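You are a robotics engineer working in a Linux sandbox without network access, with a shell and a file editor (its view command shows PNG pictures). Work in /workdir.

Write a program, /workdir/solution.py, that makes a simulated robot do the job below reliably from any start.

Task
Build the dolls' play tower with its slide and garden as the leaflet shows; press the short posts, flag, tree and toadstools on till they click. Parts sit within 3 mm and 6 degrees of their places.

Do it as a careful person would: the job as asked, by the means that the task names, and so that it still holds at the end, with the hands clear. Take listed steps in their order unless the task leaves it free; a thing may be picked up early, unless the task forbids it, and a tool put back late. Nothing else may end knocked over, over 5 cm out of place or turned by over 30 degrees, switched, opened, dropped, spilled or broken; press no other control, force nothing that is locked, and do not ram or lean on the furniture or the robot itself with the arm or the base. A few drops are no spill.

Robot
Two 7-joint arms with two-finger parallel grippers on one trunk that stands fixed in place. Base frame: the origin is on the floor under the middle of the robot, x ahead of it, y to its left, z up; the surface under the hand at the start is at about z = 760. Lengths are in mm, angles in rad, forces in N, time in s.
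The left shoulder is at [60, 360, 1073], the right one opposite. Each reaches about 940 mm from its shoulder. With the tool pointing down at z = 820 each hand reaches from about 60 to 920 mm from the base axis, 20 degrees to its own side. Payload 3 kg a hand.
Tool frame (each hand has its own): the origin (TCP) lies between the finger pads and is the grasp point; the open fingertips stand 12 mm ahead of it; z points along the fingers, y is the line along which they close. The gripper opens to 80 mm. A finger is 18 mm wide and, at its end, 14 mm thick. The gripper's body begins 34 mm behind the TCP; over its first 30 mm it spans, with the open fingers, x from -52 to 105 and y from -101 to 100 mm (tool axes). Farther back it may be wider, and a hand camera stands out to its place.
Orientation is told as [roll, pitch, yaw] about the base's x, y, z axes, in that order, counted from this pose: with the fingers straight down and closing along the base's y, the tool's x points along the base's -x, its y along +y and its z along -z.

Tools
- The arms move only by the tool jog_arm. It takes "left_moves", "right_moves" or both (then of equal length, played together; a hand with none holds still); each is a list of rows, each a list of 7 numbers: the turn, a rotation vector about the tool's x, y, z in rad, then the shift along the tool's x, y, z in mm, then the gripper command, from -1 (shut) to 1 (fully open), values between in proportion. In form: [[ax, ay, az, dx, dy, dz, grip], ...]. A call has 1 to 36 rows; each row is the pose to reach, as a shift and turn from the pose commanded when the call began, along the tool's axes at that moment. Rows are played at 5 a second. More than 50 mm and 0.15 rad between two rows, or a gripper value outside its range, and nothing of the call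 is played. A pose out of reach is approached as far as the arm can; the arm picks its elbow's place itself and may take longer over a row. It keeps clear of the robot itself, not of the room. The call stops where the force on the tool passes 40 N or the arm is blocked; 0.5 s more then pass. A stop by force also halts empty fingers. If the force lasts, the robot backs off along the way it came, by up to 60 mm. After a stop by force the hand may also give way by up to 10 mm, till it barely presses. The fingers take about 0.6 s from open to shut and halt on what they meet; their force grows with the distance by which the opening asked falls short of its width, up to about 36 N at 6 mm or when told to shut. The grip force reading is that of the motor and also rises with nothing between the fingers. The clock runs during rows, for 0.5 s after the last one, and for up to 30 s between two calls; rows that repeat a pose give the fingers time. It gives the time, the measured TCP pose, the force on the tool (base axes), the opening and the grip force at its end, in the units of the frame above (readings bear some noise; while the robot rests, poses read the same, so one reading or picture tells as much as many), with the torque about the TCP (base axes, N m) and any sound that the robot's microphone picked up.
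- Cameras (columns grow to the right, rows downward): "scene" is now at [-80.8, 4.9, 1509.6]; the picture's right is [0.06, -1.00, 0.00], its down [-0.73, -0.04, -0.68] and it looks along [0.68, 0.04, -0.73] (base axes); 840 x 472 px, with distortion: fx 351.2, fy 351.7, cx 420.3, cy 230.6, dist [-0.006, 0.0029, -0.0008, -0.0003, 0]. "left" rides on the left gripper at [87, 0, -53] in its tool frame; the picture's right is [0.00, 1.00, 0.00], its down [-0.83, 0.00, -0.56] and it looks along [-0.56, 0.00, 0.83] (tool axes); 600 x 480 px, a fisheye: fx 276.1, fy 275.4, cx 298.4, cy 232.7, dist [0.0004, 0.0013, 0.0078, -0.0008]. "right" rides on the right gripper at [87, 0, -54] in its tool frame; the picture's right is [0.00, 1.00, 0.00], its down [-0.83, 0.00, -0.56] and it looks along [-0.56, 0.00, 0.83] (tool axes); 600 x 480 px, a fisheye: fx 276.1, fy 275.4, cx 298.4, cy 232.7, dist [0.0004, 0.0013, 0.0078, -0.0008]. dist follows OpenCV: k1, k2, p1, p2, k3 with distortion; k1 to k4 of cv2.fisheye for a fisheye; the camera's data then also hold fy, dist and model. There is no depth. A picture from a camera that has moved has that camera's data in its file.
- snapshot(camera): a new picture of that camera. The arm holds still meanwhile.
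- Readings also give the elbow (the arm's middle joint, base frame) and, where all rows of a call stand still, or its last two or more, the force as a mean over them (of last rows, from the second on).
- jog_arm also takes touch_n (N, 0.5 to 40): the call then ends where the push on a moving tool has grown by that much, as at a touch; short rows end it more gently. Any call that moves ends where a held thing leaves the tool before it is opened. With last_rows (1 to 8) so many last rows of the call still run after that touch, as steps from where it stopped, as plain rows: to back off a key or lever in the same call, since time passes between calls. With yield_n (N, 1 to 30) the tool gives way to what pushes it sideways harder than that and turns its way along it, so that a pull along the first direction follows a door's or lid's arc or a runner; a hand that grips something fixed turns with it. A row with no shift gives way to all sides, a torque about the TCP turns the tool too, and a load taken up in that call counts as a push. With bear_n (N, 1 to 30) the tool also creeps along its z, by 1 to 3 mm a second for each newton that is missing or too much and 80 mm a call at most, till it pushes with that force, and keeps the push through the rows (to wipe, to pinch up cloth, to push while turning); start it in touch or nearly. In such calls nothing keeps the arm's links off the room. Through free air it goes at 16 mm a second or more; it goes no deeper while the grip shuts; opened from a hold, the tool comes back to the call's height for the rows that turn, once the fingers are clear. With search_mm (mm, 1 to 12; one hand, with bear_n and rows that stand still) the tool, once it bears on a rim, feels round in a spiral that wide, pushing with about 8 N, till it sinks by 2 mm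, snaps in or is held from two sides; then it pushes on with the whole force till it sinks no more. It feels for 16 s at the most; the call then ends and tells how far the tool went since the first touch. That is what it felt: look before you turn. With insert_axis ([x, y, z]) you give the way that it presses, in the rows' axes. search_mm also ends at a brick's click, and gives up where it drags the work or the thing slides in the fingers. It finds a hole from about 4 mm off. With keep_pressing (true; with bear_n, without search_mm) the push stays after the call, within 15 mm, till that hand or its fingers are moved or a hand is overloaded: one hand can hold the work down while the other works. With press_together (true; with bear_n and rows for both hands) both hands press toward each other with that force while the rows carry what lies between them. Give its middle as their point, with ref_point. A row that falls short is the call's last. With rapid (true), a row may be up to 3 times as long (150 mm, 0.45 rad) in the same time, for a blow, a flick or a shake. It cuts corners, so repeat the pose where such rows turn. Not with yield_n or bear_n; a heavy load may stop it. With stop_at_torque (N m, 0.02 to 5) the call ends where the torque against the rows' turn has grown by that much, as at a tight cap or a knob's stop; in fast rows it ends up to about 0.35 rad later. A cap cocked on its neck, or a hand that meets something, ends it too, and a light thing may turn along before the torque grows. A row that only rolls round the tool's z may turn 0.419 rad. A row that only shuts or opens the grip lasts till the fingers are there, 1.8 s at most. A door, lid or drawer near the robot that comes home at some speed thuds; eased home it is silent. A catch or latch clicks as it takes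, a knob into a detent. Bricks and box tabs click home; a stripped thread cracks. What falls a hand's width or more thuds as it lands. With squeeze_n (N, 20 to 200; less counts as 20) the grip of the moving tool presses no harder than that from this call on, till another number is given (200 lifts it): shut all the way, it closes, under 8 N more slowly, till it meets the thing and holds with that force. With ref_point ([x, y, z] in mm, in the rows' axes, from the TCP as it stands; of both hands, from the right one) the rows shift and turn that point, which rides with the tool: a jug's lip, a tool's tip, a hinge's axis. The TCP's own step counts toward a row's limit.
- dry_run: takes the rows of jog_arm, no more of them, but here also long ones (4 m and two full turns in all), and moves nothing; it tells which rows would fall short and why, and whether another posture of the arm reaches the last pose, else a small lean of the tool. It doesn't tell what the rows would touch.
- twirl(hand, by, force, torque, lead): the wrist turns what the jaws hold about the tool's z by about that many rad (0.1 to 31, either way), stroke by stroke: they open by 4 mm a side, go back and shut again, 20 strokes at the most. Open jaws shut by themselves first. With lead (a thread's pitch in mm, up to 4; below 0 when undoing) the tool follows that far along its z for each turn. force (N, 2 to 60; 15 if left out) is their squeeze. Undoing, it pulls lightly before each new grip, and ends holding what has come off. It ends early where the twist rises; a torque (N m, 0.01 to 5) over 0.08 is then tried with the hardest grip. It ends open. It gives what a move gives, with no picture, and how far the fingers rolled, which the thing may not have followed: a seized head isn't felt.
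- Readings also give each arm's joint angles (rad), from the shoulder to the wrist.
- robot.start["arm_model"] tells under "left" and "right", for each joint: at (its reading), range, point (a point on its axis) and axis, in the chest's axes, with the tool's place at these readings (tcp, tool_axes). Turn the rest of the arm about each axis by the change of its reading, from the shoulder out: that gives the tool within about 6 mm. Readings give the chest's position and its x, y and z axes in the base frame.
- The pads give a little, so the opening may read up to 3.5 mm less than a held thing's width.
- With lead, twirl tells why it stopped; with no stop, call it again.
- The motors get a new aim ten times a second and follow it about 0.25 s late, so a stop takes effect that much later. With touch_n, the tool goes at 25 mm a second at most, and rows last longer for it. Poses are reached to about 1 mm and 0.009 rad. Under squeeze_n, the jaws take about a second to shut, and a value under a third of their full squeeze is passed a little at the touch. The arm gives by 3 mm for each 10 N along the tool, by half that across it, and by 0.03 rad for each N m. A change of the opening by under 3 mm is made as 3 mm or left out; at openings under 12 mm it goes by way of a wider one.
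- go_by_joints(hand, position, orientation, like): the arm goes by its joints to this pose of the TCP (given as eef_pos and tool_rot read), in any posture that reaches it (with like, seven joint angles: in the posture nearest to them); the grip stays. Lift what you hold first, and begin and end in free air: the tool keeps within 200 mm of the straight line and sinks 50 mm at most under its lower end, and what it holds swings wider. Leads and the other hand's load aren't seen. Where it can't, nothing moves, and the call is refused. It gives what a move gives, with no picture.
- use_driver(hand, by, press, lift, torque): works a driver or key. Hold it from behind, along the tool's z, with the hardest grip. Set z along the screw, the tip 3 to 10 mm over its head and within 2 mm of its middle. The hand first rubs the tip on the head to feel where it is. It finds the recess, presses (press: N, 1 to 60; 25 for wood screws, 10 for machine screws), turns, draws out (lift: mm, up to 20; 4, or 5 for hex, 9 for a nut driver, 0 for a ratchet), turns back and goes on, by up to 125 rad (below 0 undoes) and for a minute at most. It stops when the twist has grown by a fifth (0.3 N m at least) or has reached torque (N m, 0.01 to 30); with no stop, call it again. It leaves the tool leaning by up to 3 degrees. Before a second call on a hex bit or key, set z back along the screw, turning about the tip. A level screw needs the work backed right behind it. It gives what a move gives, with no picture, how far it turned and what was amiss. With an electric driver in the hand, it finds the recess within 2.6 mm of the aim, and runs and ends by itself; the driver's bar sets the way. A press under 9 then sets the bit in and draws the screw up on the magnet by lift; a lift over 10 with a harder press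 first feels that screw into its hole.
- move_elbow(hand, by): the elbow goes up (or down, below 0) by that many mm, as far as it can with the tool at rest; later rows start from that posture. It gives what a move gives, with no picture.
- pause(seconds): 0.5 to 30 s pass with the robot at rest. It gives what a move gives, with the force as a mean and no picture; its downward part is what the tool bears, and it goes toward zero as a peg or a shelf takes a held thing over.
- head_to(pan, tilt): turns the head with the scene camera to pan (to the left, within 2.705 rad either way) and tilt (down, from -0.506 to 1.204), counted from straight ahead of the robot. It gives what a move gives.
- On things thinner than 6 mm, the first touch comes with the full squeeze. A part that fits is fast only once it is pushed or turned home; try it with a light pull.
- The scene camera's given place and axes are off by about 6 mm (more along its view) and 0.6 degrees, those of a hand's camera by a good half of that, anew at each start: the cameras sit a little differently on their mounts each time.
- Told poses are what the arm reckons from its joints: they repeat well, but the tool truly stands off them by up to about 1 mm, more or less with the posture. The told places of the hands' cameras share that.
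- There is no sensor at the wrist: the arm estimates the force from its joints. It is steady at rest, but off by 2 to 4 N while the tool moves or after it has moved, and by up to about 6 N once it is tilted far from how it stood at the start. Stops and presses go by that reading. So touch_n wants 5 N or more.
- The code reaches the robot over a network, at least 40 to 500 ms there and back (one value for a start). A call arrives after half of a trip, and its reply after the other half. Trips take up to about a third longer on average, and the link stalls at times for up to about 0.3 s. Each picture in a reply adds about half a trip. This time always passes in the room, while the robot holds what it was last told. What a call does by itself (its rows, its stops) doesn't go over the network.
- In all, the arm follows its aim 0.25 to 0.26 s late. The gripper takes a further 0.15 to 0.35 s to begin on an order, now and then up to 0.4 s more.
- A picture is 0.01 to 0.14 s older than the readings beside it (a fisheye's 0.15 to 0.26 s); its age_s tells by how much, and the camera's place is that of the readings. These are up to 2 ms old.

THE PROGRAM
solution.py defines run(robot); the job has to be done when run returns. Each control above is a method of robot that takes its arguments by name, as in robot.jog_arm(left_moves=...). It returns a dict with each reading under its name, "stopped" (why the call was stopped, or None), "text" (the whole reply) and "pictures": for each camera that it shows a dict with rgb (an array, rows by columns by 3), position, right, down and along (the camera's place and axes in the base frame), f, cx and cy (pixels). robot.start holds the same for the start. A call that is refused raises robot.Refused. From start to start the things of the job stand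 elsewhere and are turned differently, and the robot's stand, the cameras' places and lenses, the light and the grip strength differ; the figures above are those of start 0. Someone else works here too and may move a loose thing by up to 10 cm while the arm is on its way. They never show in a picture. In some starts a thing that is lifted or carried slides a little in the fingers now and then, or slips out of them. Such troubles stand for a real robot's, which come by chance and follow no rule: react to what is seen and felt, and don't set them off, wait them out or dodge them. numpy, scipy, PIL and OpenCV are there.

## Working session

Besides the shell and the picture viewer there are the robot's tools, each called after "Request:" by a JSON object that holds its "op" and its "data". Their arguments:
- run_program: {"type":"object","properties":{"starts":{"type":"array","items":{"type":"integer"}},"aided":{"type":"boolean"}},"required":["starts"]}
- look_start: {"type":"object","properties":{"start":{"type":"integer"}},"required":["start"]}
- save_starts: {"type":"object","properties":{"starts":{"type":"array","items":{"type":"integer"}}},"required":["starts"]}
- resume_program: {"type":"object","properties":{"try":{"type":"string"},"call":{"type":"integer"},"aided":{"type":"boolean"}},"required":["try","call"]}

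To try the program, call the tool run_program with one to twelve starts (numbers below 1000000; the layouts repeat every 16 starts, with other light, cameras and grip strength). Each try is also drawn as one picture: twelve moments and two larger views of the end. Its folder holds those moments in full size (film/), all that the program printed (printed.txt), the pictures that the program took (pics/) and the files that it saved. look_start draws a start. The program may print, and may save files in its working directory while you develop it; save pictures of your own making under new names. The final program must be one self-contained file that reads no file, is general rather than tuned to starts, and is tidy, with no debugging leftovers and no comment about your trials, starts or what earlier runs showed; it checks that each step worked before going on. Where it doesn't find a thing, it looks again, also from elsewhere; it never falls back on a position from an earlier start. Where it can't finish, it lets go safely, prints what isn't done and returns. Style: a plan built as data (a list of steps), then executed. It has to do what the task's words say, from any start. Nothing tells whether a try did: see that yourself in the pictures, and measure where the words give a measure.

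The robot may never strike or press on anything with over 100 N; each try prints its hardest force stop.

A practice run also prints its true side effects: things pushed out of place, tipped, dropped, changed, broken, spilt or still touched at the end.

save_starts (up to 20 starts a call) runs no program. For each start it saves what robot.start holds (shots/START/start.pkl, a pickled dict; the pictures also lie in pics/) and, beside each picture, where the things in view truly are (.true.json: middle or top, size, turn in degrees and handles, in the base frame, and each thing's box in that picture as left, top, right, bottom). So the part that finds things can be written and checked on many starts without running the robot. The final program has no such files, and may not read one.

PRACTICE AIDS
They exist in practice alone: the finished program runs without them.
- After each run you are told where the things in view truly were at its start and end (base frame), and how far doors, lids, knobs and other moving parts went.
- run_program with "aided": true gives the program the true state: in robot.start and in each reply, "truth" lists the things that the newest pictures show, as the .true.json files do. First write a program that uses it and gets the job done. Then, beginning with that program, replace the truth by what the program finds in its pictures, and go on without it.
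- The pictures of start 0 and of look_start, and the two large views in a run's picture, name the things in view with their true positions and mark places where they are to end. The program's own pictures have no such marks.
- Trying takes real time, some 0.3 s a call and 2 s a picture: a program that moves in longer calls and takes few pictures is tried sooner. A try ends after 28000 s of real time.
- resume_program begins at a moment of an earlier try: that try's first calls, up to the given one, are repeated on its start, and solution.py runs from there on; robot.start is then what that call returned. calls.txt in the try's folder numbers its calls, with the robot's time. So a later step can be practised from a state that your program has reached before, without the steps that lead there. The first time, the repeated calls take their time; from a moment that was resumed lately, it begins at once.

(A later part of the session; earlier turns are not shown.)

```bash
cd /workdir && sed -n 1000,1480p solution.py
```

```text
    def touch(self, poses, force):
        """Plays the poses till the force has grown by so much. Tells whether it has."""
        stopped = self.play(poses, touch_n=force)
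        if stopped and TOUCHED not in stopped and OVERLOADED not in stopped:
            raise Trouble(stopped)
        return bool(stopped)

    def ease(self, waypoints, step=20.0):
        """Moves near things, and gives up if something resists twice in the same place."""
        poses, touched = self.path(waypoints, step), []
        while self.touch(poses, GUARD) and distance(self.pose, waypoints[-1]) > 2:
            if len(touched) > 2 or any(distance(place, self.pose) < 2 for place in touched):
                raise Trouble("the hand met something")
            touched.append(self.pose)
            poses = poses[min(range(len(poses)), key=lambda k: distance(poses[k], self.pose)):]
        self.expect(waypoints[-1])

    def push(self, way, force):
        """Goes slowly along a vector till the force has grown by so much. Tells whether it has."""
        return self.touch(self.path([shift(*way) @ self.pose], 1.0), force)

    def press(self, force):
        """Presses down from a touch, a little toward the shoulder, since the arm gives way outward under load."""
        inward = unit((self.shoulder - self.pose[:3, 3]) * [1, 1, 0])
        missing = max(force - max(self.force[2], 0), 5)
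        start, way = self.pose, (0.15 * inward - UP) * (GIVE * missing + 3)
        if not self.push(way, missing):
            # Rows count from the pose that was asked, which now lies beyond the one that the hand has.
            self.play([shift(*(self.pose - start)[:3, 3] - way) @ self.pose])

    def grip(self, opening):
        self.opening = float(np.clip(opening, 0, FULL_OPENING))
        self.play([self.pose] * 2)

    def look(self):
        view = View(self.robot.snapshot(camera=self.name)["pictures"][self.name], self)
        self.pose = view.tool = view.told @ inverse(self.camera)
        view.hand = hand_in_view(self.width)
        return view


# ---------------------------------------------------------------------------
# What lies on the table, as far as the pictures have shown it
# ---------------------------------------------------------------------------

# How far a thing may be expected from its pose: shifts along x, y, z and turns about them.
LYING = (6, 6, 1.0, 0.003, 0.003, 0.12)
SEATED = (1, 1, 4, 0.02, 0.02, 0.05)
ANYHOW = (6, 6, 6, 0.15, 0.15, 0.15)


@dataclass(eq=False)
class Thing:
    kind: Kind
    pose: np.ndarray
    doubt: float = 6.0        # how far off the pose may be
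    step: Step = None         # the step that built it in
    clicked: bool = False
    lost: bool = False
    laid_out: bool = False    # whether a hand has laid it where it is
    searches: int = 0
    missed_from: list = field(default_factory=list)   # the camera's places from which it did not show as expected

    def miss(self, view):
        """Takes it for lost, unless a view from the same place has raised that alarm before. Tells whether it does."""
        eye = view.pose[:3, 3]
        self.lost = all(np.linalg.norm(eye - other) > 30 for other in self.missed_from)
        self.missed_from.append(eye)
        return self.lost

    @property
    def middle(self):
        return apply(self.pose, self.kind.solid.middle)

    def outside(self, points):
        """How far the points lie beside the thing's outline on the table; below 0 within it."""
        return (np.abs(apply(inverse(self.pose), points)[..., :2]) - self.kind.solid.high[:2]).max(-1)

    def covers(self, points):
        return self.outside(points) < 0


def varied(kind, pose, values):
    """The pose, shifted and turned about the kind's middle along the axes in which it is given."""
    middle = apply(pose, kind.solid.middle)
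    return shift(*middle) @ nudge(values) @ shift(*-middle) @ pose


def offset_between(kind, pose, other):
    """The distance and the angle between two poses of a kind, leaving out the turns that do not change it."""
    gap = float(np.linalg.norm(apply(pose, kind.solid.middle) - apply(other, kind.solid.middle)))
    if not kind.folds:
        return gap, lean(inverse(pose) @ other)
    return gap, min(angle_between(pose @ alike, other) for alike in kind.turns)


def aligned(kind, pose, like):
    """Of the poses in which the kind looks the same as at pose, the one that is turned most nearly as like is."""
    if kind.folds:
        return min((pose @ alike for alike in kind.turns), key=lambda option: angle_between(option, like))
    between = inverse(pose) @ like
    return pose @ turn(z=math.atan2(between[1, 0] - between[0, 1], between[0, 0] + between[1, 1]))


def rivals(kind, scored, most):
    """The best of the (score, pose) guesses that are turned unlike each other."""
    scored, chosen = sorted(scored, key=lambda guess: -guess[0]), []
    for score, pose in scored:
        if len(chosen) == most or chosen and score < 0.6 * scored[0][0]:
            break
        if all(offset_between(kind, pose, rival)[1] > 0.45 for rival in chosen):
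            chosen.append(pose)
    return chosen


class Table:
    def __init__(self):
        self.height = 760.0
        self.plate = None
        self.trays, self.parts = [], []
        self.clutter = np.zeros((0, 3), np.float32)
        self.bare_spots, self.holders = [], []

    @property
    def things(self):
        return self.parts + [self.plate] * (self.plate is not None)

    def missing(self, kind):
        return dict(KIT)[kind] - sum(part.kind is kind for part in self.parts)

    def level(self, pose):
        """The pose that lies flat on the table where the given one does."""
        return shift(*pose[:2, 3], self.height) @ turn(z=heading(pose))

    def floor(self, points):
        """The height of the table, tray or plate under the points."""
        heights = np.full(points.shape[:-1], self.height)
        for tray in self.trays:
            heights[tray.covers(points)] = self.height + TRAY_FLOOR
        if self.plate:
            heights[self.plate.covers(points)] = self.height + PLATE_TOP
        return heights

    def settled(self, kind, pose):
        """The pose in which a kind comes to rest when it is let go at this one."""
        middle = apply(pose, kind.solid.middle)
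        return shift(*middle[:2], self.floor(middle[None])[0]) @ kind.toppled(pose)

    def beyond_work(self, points):
        """How far the points lie beside or behind the trays and the plate, where other people's things stand."""
        bases = self.trays + [self.plate] * (self.plate is not None)
        if not bases:
            return np.full(points.shape[:-1], 200.0)
        gaps = np.min([base.outside(points) for base in bases], axis=0)
        front = min(apply(base.pose, base.kind.solid.corners)[:, 0].min() for base in bases)
        return np.minimum(gaps, points[..., 0] - front)

    def map_clutter(self, views):
        """Keeps the points near the work that stand on the table and through which no view shows a bare surface."""
        grid = level_grid(8.0)[:, :, None] + np.outer(self.height + np.arange(16, 270, 8.0), UP)
        beyond = self.beyond_work(grid[:, :, 0])
        nearby = (beyond > 8) & (beyond < 140)
        points = grid[nearby]
        hidden, bare = np.zeros(points.shape[:2]), np.zeros(points.shape[:2], bool)
        for view in views:
            pixels = view.pixels(apply(inverse(view.pose), points))
            shown = sample(view.open_part, pixels) > 0.9
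            clear = sample(cv2.blur(view.likely("bare"), (7, 7)), pixels) > 0.85
            bare |= shown & clear
            hidden += shown & ~clear
        filled = np.zeros(grid.shape[:3], bool)
        filled[nearby] = ~bare & (hidden >= 3)
        lumps = ndimage.label(ndimage.binary_dilation(filled), np.ones((3, 3, 3)))[0]
        self.clutter = grid[filled & np.isin(lumps, lumps[:, :, :3])].astype(np.float32)

    def map_bare_spots(self, views):
        """Keeps places in front of the work where the table is bare all round."""
        grid = level_grid(8.0) + UP * self.height
        votes, voters = 0, 0.5
        for view in views:
            pixels = view.pixels(apply(inverse(view.pose), grid))
            shown = sample(view.open_part, pixels) > 0.9
            votes, voters = votes + shown * sample(view.likely("white"), pixels), voters + shown
        bare = ndimage.binary_erosion(votes / voters > 0.6, np.ones((17, 17)), border_value=1)
        spots = grid[::7, ::7][bare[::7, ::7]]
        self.bare_spots = spots[(self.beyond_work(spots) < 0) & (np.abs(spots[:, 1]) < 330)]

    def obstacles(self, without=(), ahead=()):
        """Points all over the things that the hand and its load must keep clear of, once the steps ahead are done."""
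        clouds = [apply(thing.pose, thing.kind.solid.surface) for thing in self.parts if thing not in without]
        clouds += [apply(self.seat(step), step.kind.solid.surface) for step in ahead]
        if self.plate:
            clouds.append(apply(self.plate.pose, PLATE.solid.surface[PLATE.solid.surface[:, 2] > PLATE_TOP + 1]))
        clouds += [apply(tray.pose, TRAY_RIM.surface) for tray in self.trays]
        clouds += [apply(pose, kind.holder.surface) for kind, pose in self.holders]
        return np.vstack(clouds + [[0, 0, 0]]).astype(np.float32)

    def blockers(self, view, kind, pose, without=None):
        """The hand and the things that may hide a part of the kind at this pose, in the camera's frame."""
        to_camera = inverse(view.pose)
        target = apply(to_camera @ pose, kind.solid.middle)
        found = [(view.hand, to_camera @ view.tool)] + [(kind.screen, to_camera @ pose)] * (kind.screen is not None)
        for thing in self.parts:
            middle, radius = apply(to_camera, thing.middle), thing.kind.solid.radius
            along = np.clip(middle @ unit(target), 0, np.linalg.norm(target))
            if thing is not without and np.linalg.norm(middle - along * unit(target)) < radius + kind.solid.radius:
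                found.append((thing.kind.solid, to_camera @ thing.pose))
        return found

    def sights(self, views, kind, pose, without=None):
        """What there is to fit of a kind at about this pose; the posts that are fast in the plate count as a part of it."""
        looks = [(shape, colour, without) for shape, colour in kind.looks]
        if kind is PLATE:
            looks.append((PLATE_HOLES, "dark", None))
            looks += [(part.step.shape, part.kind.colour, part) for part in self.parts if part.step and part.kind is SHORT_POST]
        return [(view, shape, colour, self.blockers(view, kind, pose, itself)) for view in views for shape, colour, itself in looks]

    def fitted(self, views, kind, pose, sigmas=LYING, reaches=(6, 3, 2), without=None):
        """The pose near the given one that the views show, and how well they do."""
        sights = self.sights(views, kind, pose, without)
        to_cameras = [inverse(sight[0].pose) for sight in sights]

        def poses_at(values):
            moved = varied(kind, pose, values)
            return [to_camera @ moved for to_camera in to_cameras]

        result = fit(sights, poses_at, sigmas, reaches)
        return varied(kind, pose, result.values), result

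    def overlaps(self, kind, pose, without=None, leeway=0.03):
        """Whether a kind at this pose would be in the same place as a known thing."""
        points = apply(pose, kind.solid.surface[::5])
        middle = apply(pose, kind.solid.middle)
        for thing in self.trays if kind is TRAY else self.parts:
            apart = np.linalg.norm(thing.middle - middle)
            if thing is without or thing.lost or apart > thing.kind.solid.radius + kind.solid.radius:
                continue
            within = (thing.kind.solid.gap(apply(inverse(thing.pose), points)) < -1).mean()
            if apart < 10 or within > (0.03 if thing.kind.colour == kind.colour else leeway):
                return True
        return False

    def search(self, views, kind, allowed=None, rest=None, without=None):
        """Yields the poses at which the views show the kind at rest, best guess first; allowed picks the places to try."""
        if kind in (TRAY, PLATE):
            found, reaches = flat_guesses(views, kind, self.height), (16, 10, 5, 3, 2)
        else:
            found, reaches = guesses(views, kind, shift(z=kind.raised) if rest is None else rest, self.floor, allowed), (8, 5, 3, 2)
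        found.sort(key=lambda guess: -guess[0])
        for _ in range(10):
            if not found or found[0][0] < 0.15:
                return
            place = apply(found[0][1], kind.solid.middle)
            here = [np.linalg.norm(apply(pose, kind.solid.middle) - place) < 0.6 * kind.solid.radius for _, pose in found]
            fits = [self.fitted(views, kind, pose, reaches=reaches, without=without)
                    for pose in rivals(kind, list(compress(found, here)), 4)]
            found = [guess for guess, near in zip(found, here) if not near]
            pose, result = max(fits, key=lambda pair: pair[1].score)
            shows = result.faint and result.filled > 0.62 if kind in (TRAY, PLATE) else result.good and result.filled > 0.7
            if shows and result.matched > 25 and not self.overlaps(kind, pose, without):
                yield pose, result

    def find_plate(self, views):
        self.plate = next((Thing(PLATE, pose) for pose, _ in self.search(views, PLATE)), None)
        return self.plate is not None

    def find_trays(self, views):
        self.trays = []
        for pose, _ in islice(self.search(views, TRAY), TRAY_COUNT):
            self.trays.append(Thing(TRAY, pose))
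        return len(self.trays) == TRAY_COUNT

    def free_depths(self, view, thing):
        """How far off a lost thing would show in each direction of a view: up to other parts, but not before like ones."""
        depths = np.full(view.coarse_rays.shape[:2], 2000, np.float32)
        for part in self.parts:
            if not part.lost:
                reached = view.depths(part.kind.solid, part.pose)
                depths = np.minimum(depths, np.where(np.isfinite(reached) & (part.kind.colour == thing.kind.colour), 0, reached))
        return view.enlarged(cv2.erode(depths, np.ones((2, 2))))

    def clues(self, views, thing, place):
        """Lists the spots round a place where the views show the colour of a lost part, the likeliest first."""
        radius = thing.kind.looks[0][0].radius
        step = float(np.clip(radius / 8, 4, 8))
        cells = level_grid(step)
        allowed = around(place, 240)(cells) & (self.beyond_work(cells) < 110)
        if not allowed.any():
            return []
        cells, allowed = (array[np.ix_(allowed.any(1), allowed.any(0))] for array in (cells, allowed))
        grid = cells[:, :, None] + np.outer(self.height + np.arange(4, 240, step), UP)
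        points, votes, voters = grid[allowed], 0, 0
        for view in views:
            local = apply(inverse(view.pose), points)
            pixels = view.pixels(local)
            shown = sample(view.open_part, pixels) * (np.linalg.norm(local, axis=-1) < sample(self.free_depths(view, thing), pixels))
            votes, voters = votes + shown * sample(cv2.dilate(view.likely(thing.kind.colour), None), pixels), voters + shown
        filled = np.zeros(grid.shape[:3], np.float32)
        filled[allowed] = (votes > 1.5) * (votes > 0.7 * voters) * votes * (points[..., 2] > self.floor(points) + 1)
        density = ndimage.gaussian_filter(filled, radius / 3 / step) - ndimage.gaussian_filter(filled, radius / step)
        density /= 1 + np.linalg.norm((grid - thing.middle)[..., :2], axis=-1) / 300
        spots, evidence, weights = [], grid[filled > 0], filled[filled > 0]
        while len(spots) < 3 and density.max() > 0.01:
            spot = grid[np.unravel_index(density.argmax(), density.shape)]
            density[np.linalg.norm(grid - spot, axis=-1) < radius + 15] = 0
            for _ in range(3):
                spot = np.average(evidence, axis=0, weights=weights * (np.linalg.norm(evidence - spot, axis=1) < 1.2 * radius) + 1e-9)
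            if all(np.linalg.norm(spot - other) > 15 for other in spots):
                spots.append(spot)
        return spots

    def locate(self, views, thing, spot):
        """Seeks a lost part at a spot, however it may be turned. Tells whether it was found."""
        kind, found, masked = thing.kind, [], [copy(view) for view in views]
        for view in masked:
            view.open_part = view.open_part * (self.free_depths(view, thing) > np.linalg.norm(spot - view.pose[:3, 3]))
        for pose in rivals(kind, guesses_at(masked, kind, spot), 10):
            for reaches in ((12, 8, 5), (5, 3, 2)):
                pose, result = self.fitted(views, kind, pose, ANYHOW, reaches, thing)
            found.append((result.score, pose, result))
            rest, middle = kind.toppled(pose), apply(pose, kind.solid.middle)
            floor, base = self.floor(middle[None])[0], middle[2] - apply(rest, kind.solid.middle)[2]
            pose, result = self.fitted(views, kind, shift(*middle[:2], floor if base < floor + 4 else base) @ rest, without=thing)
            found.append((result.score * (1.3 if lean(pose) < 0.05 else 1.2), pose, result))
        _, pose, result = max(found, key=lambda option: option[0])
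        return result.good and self.accept(thing, pose, result)

    def supported(self, thing, pose):
        """Whether the thing at this pose would rest on something."""
        points = apply(pose, thing.kind.solid.surface)
        return (points[:, 2].min() > self.height - 4 and ((points[:, 2] - self.floor(points)).min() < 10
                or cKDTree(self.obstacles([thing])).query(points)[0].min() < 6))

    def accept(self, thing, pose, result):
        """Takes the pose for a lost thing if enough of it shows and it could lie so. Tells whether that is the case."""
        crowded = thing is not self.plate and self.overlaps(thing.kind, pose, thing, 0.2 if result.sure else 0.03)
        if result.matched < 60 or crowded or not self.supported(thing, pose):
            return False
        self.update(thing, pose, 3.0)
        return True

    def update(self, thing, pose, doubt):
        thing.doubt, thing.lost, thing.searches = doubt, False, 0
        if thing.kind.two_faced and pose[2, 2] < 0:
            pose = pose @ shift(z=thing.kind.solid.high[2]) @ turn(x=math.pi)
        if thing is self.plate:
            self.move_plate(pose)
        else:
            thing.pose = aligned(thing.kind, pose, thing.pose)

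    def follow(self, view, thing):
        """Brings a thing's pose up to date from a view. Tells whether it is not where it was."""
        kind, sight = thing.kind, view.pose[:3, 3] - thing.middle
        doubt = 2 + sight @ sight / (60 * max(sight[2], 1))
        if doubt > 14:
            return False
        pose, result = self.fitted([view], kind, thing.pose, reaches=(10, 5, 3, 2), without=thing)
        if result.sought < (250 if thing is self.plate else 50):
            return False
        if not result.sure and result.filled < 0.75:
            rest = shift(*-thing.pose[:2, 3], -self.floor(thing.middle[None])[0]) @ thing.pose
            for other, better in islice(self.search([view], kind, around(thing.middle, 130), rest, thing), 1):
                if better.sure and better.share > result.share + 0.15 and thing.miss(view):
                    if result.filled < 0.45 and not kind.pale:
                        self.update(thing, other, doubt)
                        thing.lost = True
                    return True
        if not result.good:
            return result.filled < 0.45 and result.sought > 80 and doubt < 10 and thing.miss(view)
        gap, angle = offset_between(kind, thing.pose, pose)
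        moved = gap > doubt + thing.doubt or (angle > 0.2 and result.sure)
        if moved or doubt < 1.2 * thing.doubt:
            self.update(thing, pose, doubt)
        return moved

    def review(self, view, things):
        """Follows those of the things that are loose, and raises Changed if one of them has been moved."""
        moved = [thing.kind.name for thing in things if not (thing.step or thing.lost) and self.follow(view, thing)]
        if moved:
            raise Changed(f"not where it was: {', '.join(moved)}")

    def seat(self, step):
        return self.plate.pose @ step.seat

    def sits(self, part, step):
        """Whether the part is in the step's seat. One that has clicked there is taken to be home."""
        seat = self.seat(step)
        x, y, z = part.middle - apply(seat, part.kind.solid.middle)
        gap, angle = offset_between(part.kind, part.pose, seat)
        near = gap < 12 if part.clicked else math.hypot(x, y) < 3.5 and -6 < z < 2.5 and angle < 0.1
        return part.kind is step.kind and not part.lost and near

    def perched(self, views, part, seat, pose):
        """The measured pose of a part, unless it is a railing under one end of which too much of the deck shows."""
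        gaps = []
        for view in views if part.kind is RAILING else []:
            facing = unit(apply(inverse(seat), view.pose[:3, 3]))[1]
            points = apply(inverse(view.pose) @ seat, RAILING_ENDS * [1, np.sign(facing), 1])
            upper, pixels = points[RAILING_ENDS[..., 2] > 9], view.pixels(points)
            clear = unhidden(unit(upper), np.linalg.norm(upper, axis=1), self.blockers(view, RAILING, seat, part))
            if abs(facing) > 0.25 and clear.all() and view.shows(pixels).all():
                gaps.append(sample(view.likely(DECK.colour), pixels).mean(1) * np.ptp(RAILING_ENDS[..., 2]))
        gaps = np.mean(gaps or [(0, 0)], axis=0)
        return seat @ RAILING_PERCHES[gaps.argmax()] if np.ptp(gaps) > 3 or gaps.max() > 6.5 else pose

    def blocks(self, part, step):
        """Whether a part lies where the step's part has to come down."""
        points = apply(inverse(self.seat(step)) @ part.pose, part.kind.solid.surface)
        return any(step.kind.solid.gap(points - UP * height).min() < 2 for height in (0, step.travel, 2 * step.travel))

    def depth(self, part):
        """How deep the part stands in one of its seats."""
        offsets = [(step, (part.pose - self.seat(step))[:3, 3]) for step in PLAN if step.kind is part.kind]
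        return max([step.travel - z for step, (x, y, z) in offsets if math.hypot(x, y) < 6 and z > -6] + [0.0])

    def free_spots(self, part):
        """Lists (cost, place) on the bare table where the part could be put, best first."""
        others = np.array([other.middle[:2] for other in self.parts if other is not part])
        found = [((max(170 - np.linalg.norm(others - spot[:2], axis=1).min(), 0) / 30) ** 2
                  + (np.linalg.norm(spot - self.plate.middle) / 300) ** 2, spot) for spot in self.bare_spots]
        return sorted(found, key=lambda pair: pair[0])

    def stands(self, part):
        """Lists (cost, pose, depth) where the part could be set aside upright, on the table or in a holder."""
        kind = part.kind
        if kind.stands:
            yaws = np.arange(0, 2 * math.pi / kind.folds, math.pi / 2) if kind.folds else [0]
            return [(cost, shift(*spot) @ turn(z=yaw), 0.0) for cost, spot in self.free_spots(part) for yaw in yaws][:20]
        return [(4.0, pose, HOLDER_DEPTH) for held, pose in self.holders
                if held is kind and all(other is part or distance(other.pose, pose) > 20 for other in self.parts)]

    def measure_tray(self, views, tray):
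        """Brings a tray's pose up to date, with its holders."""
        pose, result = self.fitted(views, TRAY, self.level(tray.pose), reaches=(16, 8, 5, 3))
        if result.share > 0.3:
            moved = self.level(pose) @ inverse(tray.pose)
            self.holders = [(kind, moved @ at if tray.covers(at[:3, 3]) else at) for kind, at in self.holders]
            tray.pose = self.level(pose)

    def move_plate(self, pose):
        """Takes a new pose of the plate, with what is built on it."""
        pose = self.level(pose)
        for part in self.parts:
            if part.step:
                part.pose = pose @ inverse(self.plate.pose) @ part.pose
        self.plate.pose = pose


def around(place, radius):
    return lambda points: np.linalg.norm(points[..., :2] - place[:2], axis=-1) < radius


# ---------------------------------------------------------------------------
# Choosing grips and ways
# ---------------------------------------------------------------------------

# The least gap that each of the hand's boxes keeps from other things.
BOX_GAPS = np.array([1.5, 2, 2, 3, 4, 4, 5, 5, 6, 8], np.float32)
# By how much those gaps may be cut where there is no other way.
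SQUEEZE = 1.3
FOREARM_RADIUS = 70.0
GREATEST_LEAN = 74 * DEG
TILTS = [0] + [sign * tilt for tilt in [*range(8, 57, 8), *range(60, 73, 4), 80, 90, *range(100, 175, 8)] for sign in (1, -1)] + [180]
# How far back along its fingers the hand stops to look before it takes a part and after it has let go.
STAND_OFF = shift(z=-45)
# How far a part rises plumb once it is free of what held it.
LIFT = 14.0
# By how much a part may lean more or less than planned when it is let go.
TOPPLE_MARGIN = 7 * DEG


def box_gaps(boxes, points):
    """The distance from each box, mirrored in y, to the nearest of the points."""
    points = points[(points[:, 2] < 45) & (np.abs(points[:, :2]) < 145).all(1)]
    x, y, z = points[:, 0], np.abs(points[:, 1]), points[:, 2]
    squares = sum(np.maximum(np.maximum(boxes[:, 0, k, None] - along, along - boxes[:, 1, k, None]), 0) ** 2
                  for k, along in enumerate((x, y, z)))
    return np.sqrt(squares.min(1, initial=900))
```

```bash
cd /workdir && sed -n 1480,1990p solution.py
```

```text
def in_frame(pose, points):
    return (points - pose[:3, 3].astype(np.float32)) @ pose[:3, :3].astype(np.float32)


def taper(points):
    """By how much more than 2 mm the points between the pads are wider with either edge of the pads than without it."""
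    return max(np.ptp(points[:, 1]) - min(np.ptp(points[side * points[:, 0] < 5, 1]) for side in (1, -1)) - 2, 0)


@cache
def swept_boxes(opening, closing=0.0):
    """The hand's boxes with all the room that they pass through on the way in, and as each finger closes by so much."""
    boxes = hand_boxes(opening).copy()
    boxes[:, 0, 2] = -400
    boxes[:3, 0, 1] -= closing
    return boxes


@cache
def hand_corners(opening):
    corners = np.array([box(*corners.T) for corners in hand_boxes(opening)])
    return np.concatenate([corners, corners * [1, -1, 1]], axis=1)


@dataclass(eq=False)
class Grip:
    pinch: Pinch
    frame: np.ndarray         # at the pinch, with y from pad to pad, in the part's frame
    tool: np.ndarray          # in the part's frame
    opening: float
    cost: float


@cache
def grips(kind):
    """The ways in which the hand fits round a kind of part, simplest first."""
    found = []
    for pinch in kind.pinches:
        for yaw in pinch.yaws:
            for tilt in [tilt for tilt in TILTS if pinch.tilts[0] <= abs(tilt) <= pinch.tilts[1]]:
                for rank, back in enumerate(pinch.backs):
                    frame = shift(*pinch.point) @ turn(z=yaw * DEG)
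                    tool = frame @ turn(y=tilt * DEG) @ FINGERS_DOWN @ shift(-pinch.corner * np.sign(tilt), 0, -back)
                    cost = pinch.cost + 0.6 * rank + min((tilt / 25) ** 2, 2 + abs(tilt) / 20)
                    grip = Grip(pinch, frame, tool, max(pinch.width + 11, 15.0), cost)
                    points = in_frame(tool, kind.solid.surface.astype(np.float32))
                    if (box_gaps(swept_boxes(grip.opening), points).min() > 1
                            and box_gaps(hand_boxes(pinch.width + 1)[1:], points).min() > 0.5):
                        found.append(grip)
    return sorted(found, key=lambda grip: grip.cost)


def presses(kind):
    """The ways in which the fingertips can stand just over a kind of part to press on it."""
    height, opening = kind.head
    pinch = Pinch((0, 0, height), opening)
    frames = [shift(z=height + 5) @ turn(z=yaw) for yaw in (0, math.pi)]
    return [Grip(pinch, frame, frame @ turn(y=tilt * DEG) @ FINGERS_DOWN @ shift(z=-12), opening, (tilt / 8) ** 2)
            for frame in frames for tilt in TILTS[:7]]


@dataclass
class Reach:
    """One hand's way to hold a part where it lies, or where it is to lie."""
    arm: Arm
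    grip: Grip
    part: np.ndarray
    tool: np.ndarray
    cost: float


@dataclass
class Move:
    """A part's way from where it lies to its seat, or to where it is set aside."""
    part: Thing
    take: Reach
    put: Reach
    cost: float
    travel: float             # how deep the part goes into what takes it
    step: Step = None


class Planner:
    """Judges poses and ways of the hands among the things on the table, leaving out those that are handled."""

    def __init__(self, table, *handled, ahead=()):
        self.table = table
        self.points = table.obstacles(handled, ahead)
        self.crops, self.known = {}, {}

    def near(self, pose):
        """The obstacles and the clutter that a hand at about this pose could touch."""
        cell = tuple((pose[:3, 3] / 20).round())
        if cell not in self.crops:
            middle = np.array(cell) * 20
            self.crops[cell] = [points[(np.linalg.norm(points[:, :2] - middle[:2], axis=1) < 300) & (points[:, 2] > middle[2] - 90)]
                                for points in (self.points, self.table.clutter)]
        return self.crops[cell]

    def room(self, arm, pose, opening, swept=False):
        """By how much the hand and forearm stay clear of the kit and the surface, and of the clutter."""
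        boxes = swept_boxes(opening, 4.0) if swept else hand_boxes(opening)
        corners = apply(pose, hand_corners(opening))
        above = (corners[..., 2] - self.table.floor(corners)).min(1) - BOX_GAPS
        if above.min() < -SQUEEZE:
            return float(above.min()), 0.0
        forearm = arm.forearm(pose).astype(np.float32)
        rooms = []
        for points in self.near(pose):
            high = points[points[:, 2] > forearm[:, 2].min() - FOREARM_RADIUS - 25]
            to_forearm = np.linalg.norm(high[:, None] - forearm, axis=2).min(initial=forearm[:, 2].min() - self.table.height - 30)
            rooms.append(min((box_gaps(boxes, in_frame(pose, points)) - BOX_GAPS).min(), to_forearm - FOREARM_RADIUS))
        return float(min(rooms[0], above[2:].min(), above[:2].min() if above[:2].min() < 0 else math.inf)), float(rooms[1])

    def overhang(self, pose, opening):
        """How far the hand stands out low over the part of the table where other things are."""
        corners = apply(pose, hand_corners(opening)).reshape(-1, 3)
        lowness = np.clip((self.table.height + 270 - corners[:, 2]) / 120, 0, 1)
        return float(max((self.table.beyond_work(corners) * lowness).max(), 0))

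    def strain(self, arm, pose, opening, lift, bound):
        """How awkward a pose is from which the hand rises straight by lift; infinite if that is over bound."""
        raised = shift(z=lift) @ pose
        if not all(map(arm.reaches, (pose, raised, pose @ STAND_OFF))):
            return math.inf
        spin = arm.spin(pose)
        cost = ((max(abs(arm.stretch(raised) - 490) - 160, 0) / 40) ** 2 + 0.05 * abs(spin)
                + 3 * max(1 - min(spin - SPIN_RANGE[0], SPIN_RANGE[1] - spin) / 0.4, 0) ** 2
                + (max(self.overhang(pose, opening) - 20, 0) / 45) ** 2 + (max(-pose[2, 0] - 0.55, 0) / 0.07) ** 2
                + (max(ARM_GAP + 70 - arm.gap_to_other(pose), 0) / 35) ** 2
                + sum(3.0 for bad in arm.failures if distance(pose, bad) < 15 and angle_between(pose, bad) < 0.2))
        for at in (pose, raised):
            if cost >= bound:
                return math.inf
            room, to_clutter = self.room(arm, at, opening, swept=True)
            if room < -SQUEEZE:
                return math.inf
            cost += 0.5 * (max(7 - room, 0) / 4) ** 2 + 12 * max(-room, 0) + (max(12 - to_clutter, 0) / 4) ** 2
        return cost if cost < bound else math.inf

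    def reach(self, arm, grip, kind, pose, lift, bound=math.inf, taking=False):
        """The least awkward way to hold a part at a pose with this grip, or None."""
        key = arm, grip, pose.tobytes(), lift
        best, tried = self.known.get(key, (None, 0.0))
        if not best and tried < bound:
            tried, cant = bound, grip.pinch.cant * DEG * taking
            if not kind.folds and lean(pose) > 0.1:
                pose = pose @ turn(z=math.atan2(pose[2, 1], pose[2, 0]))
            for askew in (0, cant, -cant) if cant else (0,):
                for alike in [alike for alike in kind.turns if (pose @ alike @ grip.tool)[2, 2] < -math.cos(GREATEST_LEAN)]:
                    tool, extra = pose @ alike @ grip.tool @ turn(x=askew), 3.0 * (askew != 0)
                    cost = extra + self.strain(arm, tool, grip.opening, lift, (best.cost if best else bound) - extra)
                    if cost < math.inf:
                        best = Reach(arm, grip, pose @ alike, tool, cost)
            self.known[key] = best, tried
        return best if best and best.cost < bound else None

    def transfer(self, arms, part, target, travel, bound):
        """The best move under a bound of cost that brings a part to a pose in one grip, or None."""
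        best, lift = None, self.table.depth(part) + LIFT
        for grip in grips(part.kind):
            for arm in arms:
                take = self.reach(arm, grip, part.kind, part.pose, lift, bound - grip.cost, taking=True)
                put = take and self.reach(arm, grip, part.kind, target, travel + LIFT, bound - grip.cost - take.cost)
                if put:
                    best = Move(part, take, put, grip.cost + take.cost + put.cost, travel)
                    bound = best.cost
        return best

    def lay_outs(self, arms, part):
        """Yields moves that lay a part on the bare table, first those after which it rests most nearly upright."""
        kind, options = part.kind, {}
        for grip in grips(kind):
            for arm in arms:
                take = self.reach(arm, grip, kind, part.pose, self.table.depth(part) + LIFT, taking=True)
                for tilt in np.arange(-32, 66, 4) * DEG if take else []:
                    attitude = turn(y=-tilt) @ FINGERS_DOWN @ inverse(grip.tool)
                    options.setdefault(tuple(attitude[2, :3].round(2)), []).append((take, attitude))
        ranked = []
        for alike in options.values():
            leans = [lean(kind.toppled(turn(y=off) @ alike[0][1])) for off in (-TOPPLE_MARGIN, TOPPLE_MARGIN)]
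            fall = abs(lean(alike[0][1]) - max(leans))
            ranked += [(take.cost + take.grip.cost + 12 * max(leans) + 6 * fall, take, attitude) for take, attitude in alike]
        for merit, take, attitude in sorted(ranked, key=lambda option: option[0]):
            arm, grip, moves = take.arm, take.grip, []
            for cost, spot in self.table.free_spots(part)[:4]:
                for yaw in np.arange(8) * math.pi / 4:
                    pose = shift(*spot) @ turn(z=yaw) @ kind.grounded(attitude)
                    strain = self.strain(arm, pose @ grip.tool, grip.opening, LIFT, 12)
                    if strain < math.inf:
                        moves.append(Move(part, take, Reach(arm, grip, pose, pose @ grip.tool, strain), merit + cost + strain, 0.0))
            yield from sorted(moves, key=lambda move: move.cost)[:4]

    def grab(self, arms, part):
        """A way to get any portion of a part between the pads, so that it is drawn into line as they shut, or None."""
        points = apply(part.pose, part.kind.solid.surface).astype(np.float32)
        low, high, centre = points.min(0), points.max(0), points.mean(0)
        step, options = max(part.kind.solid.radius / 5, 7), []
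        levels = {max(low[2] + 2, high[2] - depth) for depth in (36, 20, 8)}
        for yaw, tilt, level in product(np.arange(0, 360, 15) * DEG, np.array([-26, 0, 18, 32, 44]) * DEG, levels):
            attitude = turn(z=yaw) @ turn(y=-tilt) @ FINGERS_DOWN
            height = level - apply(attitude, hand_corners(0)[0])[:, 2].min()
            for x, y in product(*(np.arange(low[k] - 28, high[k] + 29, step) for k in (0, 1))):
                tool = shift(x, y, height) @ attitude
                local = in_frame(tool, points)
                across = local[(np.abs(local[:, 0]) < 9) & (np.abs(local[:, 2] - 2.5) < 9.5)]
                for opening in (30.0, 55.0, FULL_OPENING):
                    between = across[np.abs(across[:, 1]) < opening / 2]
                    if (len(between) > 15 and (np.ptp(between[:, :2], axis=0) > (10, 3)).all()
                            and box_gaps(swept_boxes(opening), local).min() > 2.5):
                        middle = between.mean(0)
                        cost = (np.ptp(between[:, 1]) / 8 + abs(middle[0]) / 2 + abs(middle[1]) / 6 + max(middle[2] - 4, 0) / 2
                                + np.linalg.norm(apply(tool, middle) - centre) / 15 + 3 * taper(between))
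                        options.append((cost, tool, opening))
                        break
        best, bound = None, 40.0
        for (cost, tool, opening), arm in product(sorted(options, key=lambda option: option[0]), arms):
            strain = self.strain(arm, tool, opening, LIFT, bound - cost) if cost < bound else math.inf
            if strain < math.inf and all(self.room(arm, tool, shut)[0] > 0 for shut in range(0, int(opening), 20)):
                held = inverse(part.pose) @ tool
                best, bound = Reach(arm, Grip(None, held, held, opening, cost), part.pose, tool, strain), cost + strain
        return best

    @cached_property
    def tree(self):
        return cKDTree(np.vstack([self.points, self.table.clutter]))

    def least_room(self, arm, poses, opening, load):
        """The least room along the poses for the hand and for its load, given as points in the tool's frame."""
        least = math.inf
        for pose in poses:
            least = min(least, *self.room(arm, pose, opening))
            if load is not None:
                points = apply(pose, load)
                least = min(least, self.tree.query(points, distance_upper_bound=30)[0].min() - 2,
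                            (points[:, 2] - self.table.floor(points)).min())
        return least

    def way_up(self, arm, pose, height, opening, load=None):
        """Waypoints from a pose up to a height, plumb or back along the fingers."""
        rise = max(height - pose[2, 3], 0)
        ways = []
        for direction in (UP, -pose[:3, 2])[::1 if load is not None else -1]:
            poses = [shift(*direction * part / direction[2]) @ pose for part in np.linspace(0, rise, int(rise / 12) + 2)]
            way = [within for within in poses if arm.reaches(within)][-1:] + [arm.drawn_in(poses[-1])] * (not arm.reaches(poses[-1]))
            room = self.least_room(arm, arm.through([pose] + way, 12)[1:], opening, load) - 50 * (not arm.reaches(way[-1]))
            ways.append((room, way))
            if room > 3:
                break
        return max(ways, key=lambda pair: pair[0])[1]

    def way_out(self, arm, pose, rise, opening, load=None):
        """Waypoints from a pose up by rise or more, to where there is room all round."""
        for height in pose[2, 3] + rise + np.arange(0, 76, 15):
            way = self.way_up(arm, pose, height, opening, load)
            if self.least_room(arm, way[-1:], opening, load) > 10:
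                break
        return way

    def route(self, arm, goal, opening, load=None):
        """Waypoints up from where the hand is, across and down to the goal."""
        lowest = max(arm.pose[2, 3], goal[2, 3])
        for height in np.arange(lowest, max(lowest + 1, self.table.height + 480), 20):
            up, down = (self.way_up(arm, end, height, opening, load) for end in (arm.pose, goal))
            corners = [up[-1], arm.drawn_in(up[-1]), arm.drawn_in(down[-1]), down[-1]]
            across = arm.through(corners, 25)
            overhangs = [self.overhang(pose, opening) for pose in across]
            if (max(overhangs) < max(overhangs[0], overhangs[-1], 25) + 10 and all(map(arm.reaches, across[1:]))
                    and all(self.least_room(arm, [pose], opening, load) > 16 for pose in across)):
                return up + corners[1:3] + down[::-1] + [goal]
        raise Trouble("there is no free way for the hand")


# ---------------------------------------------------------------------------
# Moving about and looking
# ---------------------------------------------------------------------------

# Views round a place: the spin and tilt of the hand (degrees) and the camera's distance.
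CALIBRATION_VIEWS = [(0, 0, 260), (75, 25, 215), (0, -18, 290), (-85, 5, 250), (-170, 32, 200), (-170, 0, 250)]
SEARCH_VIEWS = [(75, 0, 210), (0, 5, 210), (-85, 0, 210), (-170, 10, 210)]
# Where the hands look out from, ahead and to their own side: at first, and if that was not enough.
LOOKOUTS, MORE_LOOKOUTS = [(540, 330), (620, 110)], [(760, 330), (420, 200)]
# Where a hand looks at a tray from: ahead of its middle, to the hand's own side and above the table.
TRAY_VIEWS = [(-100, -30, 220), (-30, 110, 290), (120, 90, 290), (90, -40, 220)]
# With more parts missing than this, the survey is made afresh.
FEW_PARTS = 3
# The pictures tell the table's height no better than this; within it, the told height holds.
HEIGHT_DOUBT = 3.5
# How far the tool may truly stand from its told pose.
POSTURE_SLACK = (0.6, 0.6, 0.6, 0.0015, 0.0015, 0.0015)


class Surveyor:
    """Moves the hands freely and keeps the table's state up to date."""

    def __init__(self, robot):
        self.arms = [Arm(robot, "left"), Arm(robot, "right")]
        self.table = Table()
        self.hold = None

    def upright(self, arm, x, y, height):
        """The pose with the fingers down at a height above the table, as nearly as the arm reaches."""
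        return arm.drawn_in(arm.posed(np.array([x, y, self.table.height + height]), -UP, 0.0))

    def cross(self, arm, goal):
        hold = self.hold
        arm.raise_elbow()
        if hold and hold.arm is arm:
            arm.move(Planner(self.table, hold.part).route(arm, goal, hold.width, hold.load), 30)
        else:
            arm.move(Planner(self.table).route(arm, goal, arm.opening), 38)
        arm.raise_elbow()

    def travel(self, arm, goal):
        """Takes a hand, with what it holds, to a pose in free air, and first unwinds the arm high up if it needs that."""
        if arm.wound:
            neutral = self.upright(arm, NEUTRAL_HAND[0], arm.side * NEUTRAL_HAND[1], 380)
            with suppress(Trouble):
                self.cross(arm, neutral)
            with suppress(Trouble):
                if arm.pose[2, 3] > neutral[2, 3] - 80:
                    arm.unwind(neutral)
        self.cross(arm, goal)

    def look(self, arm):
        view = arm.look()
        if self.hold:
            self.hold.part.pose = self.hold.pose
        return view

    def glance(self, arm, pose):
        """A view from a pose, or from as near to it as the hand gets."""
        planner = Planner(self.table)
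        for _ in range(12):
            if min(planner.room(arm, pose, FULL_OPENING)) > 20 + 40 * bool(self.hold):
                break
            pose = arm.drawn_in(shift(z=20) @ pose)
        with suppress(Trouble):
            self.travel(arm, pose)
        return self.look(arm)

    def look_round(self, arm, place, outlooks):
        self.call_up(arm)
        return [self.glance(arm, arm.outlook(place, away, spin * DEG, tilt * DEG)) for spin, tilt, away in outlooks]

    def park(self, arm):
        rest = self.upright(arm, PARKED_HAND[0], arm.side * PARKED_HAND[1], 340)
        if distance(arm.pose, rest) > 20:
            self.travel(arm, rest)

    def call_up(self, arm):
        """Gets the other hand out of the way."""
        for other in self.arms:
            if other is not arm:
                self.park(other)

    def nearest_arm(self, place):
        return self.hold.arm if self.hold else min(self.arms, key=lambda arm: np.linalg.norm(arm.shoulder - place))

    def look_out(self, lookouts):
        views = []
        for x, y in lookouts:
            for arm in sorted(self.arms, key=lambda arm: -abs(arm.pose[1, 3])):
                if abs(y) < 250:
                    self.call_up(arm)
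                views.append(self.glance(arm, self.upright(arm, x, arm.side * y, 330)))
        return views

    def find_base(self, find, views):
        """Lets a function find the plate or the trays in the views, adding more views if it does not."""
        if not find(views):
            views += self.look_out(MORE_LOOKOUTS)
            find(views)

    def calibrate(self, arm, views):
        """Finds how the camera really sits on the hand, from the finger pads and the plate in these views."""
        table = self.table
        for leeway, reaches in ((3.0, (20, 12, 6, 3)), (0.02, (4, 3, 2))):
            plate, mount = table.level(table.plate.pose), arm.mount
            sights = table.sights(views, PLATE, plate)
            pads = [(view, pad, "dark", []) for view in views for pad in OPEN_PADS]

            def poses_at(values):
                camera, moved = arm.camera @ mount @ nudge(values[:6]), varied(PLATE, plate, values[6:12])
                slack = dict(zip(views, values[12:].reshape(-1, 6)))
                seen = {view: inverse(view.tool @ nudge(slack[view]) @ camera) @ moved for view in views}
                return [seen[sight[0]] for sight in sights] + [inverse(camera)] * len(pads)

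            sigmas = (3, 3, 4, 0.007, 0.007, 0.007) + (8, 8, leeway, 0.001, 0.001, 0.05) + POSTURE_SLACK * len(views)
            result = fit(sights + pads, poses_at, sigmas, reaches)
            if result.share < 0.65:
                raise Trouble("the views of the plate do not agree")
            arm.mount = mount @ nudge(result.values[:6])
            table.plate.pose = varied(PLATE, plate, result.values[6:12])
            if abs(result.values[8]) > HEIGHT_DOUBT:
                table.height = table.plate.pose[2, 3]

    def view_tray(self, tray):
        (x, y, _), arm = tray.middle, self.nearest_arm(tray.middle)
        self.call_up(arm)
        views = [self.glance(arm, self.upright(arm, x + ahead, y + arm.side * outward, height))
                 for ahead, outward, height in TRAY_VIEWS]
        self.table.measure_tray(views, tray)
        return views

    def take_stock(self, tray_views):
        """Adds the parts of the kit that show best on the trays, clear of the rims."""
        table = self.table
        for kind, _ in KIT:
            found = [(result.score, pose) for tray, views in tray_views.items()
                     for pose, result in table.search(views, kind, tray.covers) if tray.outside(pose[:3, 3]) < -10]
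            for _, pose in sorted(found, key=lambda option: -option[0]):
                if table.missing(kind) and not table.overlaps(kind, pose):
                    table.parts.append(Thing(kind, pose))

    def survey(self):
        """Finds the plate, the trays, the parts and what stands round them."""
        table, views = self.table, self.look_out(LOOKOUTS)
        self.find_base(table.find_plate, views)
        if not table.plate:
            raise Trouble("the plate is not to be seen")
        for arm in self.arms:
            views += self.look_round(arm, table.plate.middle, CALIBRATION_VIEWS)
            self.calibrate(arm, views[-len(CALIBRATION_VIEWS):])
        self.find_base(table.find_trays, views)
        tray_views = {tray: self.view_tray(tray) for tray in sorted(table.trays, key=lambda tray: tray.middle[1])}
        self.take_stock(tray_views)
        views = sum(tray_views.values(), views)
        table.map_clutter(views)
        table.map_bare_spots(views)
        table.holders = [(part.kind, part.pose) for part in table.parts if part.kind.holder]

    def prepare(self):
        """Surveys the table, afresh if the views do not agree or much is missing. The rest counts as lost."""
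        for attempts_left in (2, 1, 0):
            self.table = table = Table()
            try:
                self.survey()
                if sum(table.missing(kind) for kind, _ in KIT) <= FEW_PARTS:
                    break
            except Trouble as trouble:
                if not attempts_left:
                    raise
                print(f"survey: {trouble}")
        for kind, _ in KIT:
            table.parts += [Thing(kind, shift(*table.plate.middle[:2], 0), lost=True) for _ in range(table.missing(kind))]

    def search_at(self, place):
        views = self.look_round(self.nearest_arm(place), place, SEARCH_VIEWS)
        for view in views:
            view.narrow_white = True
        for tray in self.table.trays:
            if tray.outside(place) < 40:
                self.table.measure_tray(views, tray)
        return views

    def seek(self, thing, place, tried):
        """Looks for a lost thing round a place, and more closely where there is a sign of it. Gives the views if it is found."""
        table = self.table
        views = self.search_at(place)
        pose, result = table.fitted(views, thing.kind, thing.pose, without=thing)
        if result.sure and table.accept(thing, pose, result):
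            return views
        if thing is table.plate:
            return any(table.accept(thing, *found) for found in table.search(views, PLATE)) and views
        if not thing.kind.pale:
            for pose, result in table.search(views, thing.kind, around(place, 200), without=thing):
                if result.sure and result.share > 0.75 and table.accept(thing, pose, result):
                    return views
        for spot in table.clues(views, thing, place):
            if all(np.linalg.norm(spot - other) > 15 for other in tried):
                tried.append(spot)
                close = views if np.linalg.norm((spot - place)[:2]) < 45 else self.search_at(spot)
                if table.locate(close, thing, spot):
                    return close
        return None

    def find(self, thing):
        """Looks for a lost thing round its last place, then wherever the hands go, and last for a faint sign where it was."""
        table, tried = self.table, []
        sides = [table.plate.middle + offset for offset in ([-220, 170, 0], [-220, -170, 0], [130, 0, 0])]
        places = [base.middle for base in table.trays + [table.plate]] + sides
        places.sort(key=lambda place: np.linalg.norm(place - thing.middle))
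        ways_to_rest = [(PARKED_HAND[0] + 40, arm.side * (PARKED_HAND[1] - 70), 0) for arm in self.arms]
        thing.searches += 1
        for x, y, _ in [thing.middle] + places + ways_to_rest:
            views = self.seek(thing, np.array([x, y, table.height + 20]), tried)
            if views:
                with suppress(Changed):
                    table.review(views[1], self.others(thing))
                return
        views = self.search_at(np.array([*thing.middle[:2], table.height + 20]))
        pose, result = table.fitted(views, thing.kind, thing.pose, without=thing)
        if result.faint:
            table.accept(thing, pose, result)

    def others(self, *without):
        """The things on the table, but for these and what is held."""
        return [thing for thing in self.table.things if thing not in without and not (self.hold and thing is self.hold.part)]


# ---------------------------------------------------------------------------
# Taking a part and setting it down
# ---------------------------------------------------------------------------

# How far a part may sit from its pose in the hand: as taken, after it has sunk or swung too, and with the fingers open.
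AS_TAKEN = (1, 0.7, 0.8, 0.01, 0.012, 0.03)
SUNK = (1.5, 0.7, 8, 0.01, 0.02, 0.03)
SWUNG = (3, 0.7, 6, 0.02, 0.25, 0.05)
CLINGING = (5, 5, 3, 0.03, 0.03, 0.03)
```

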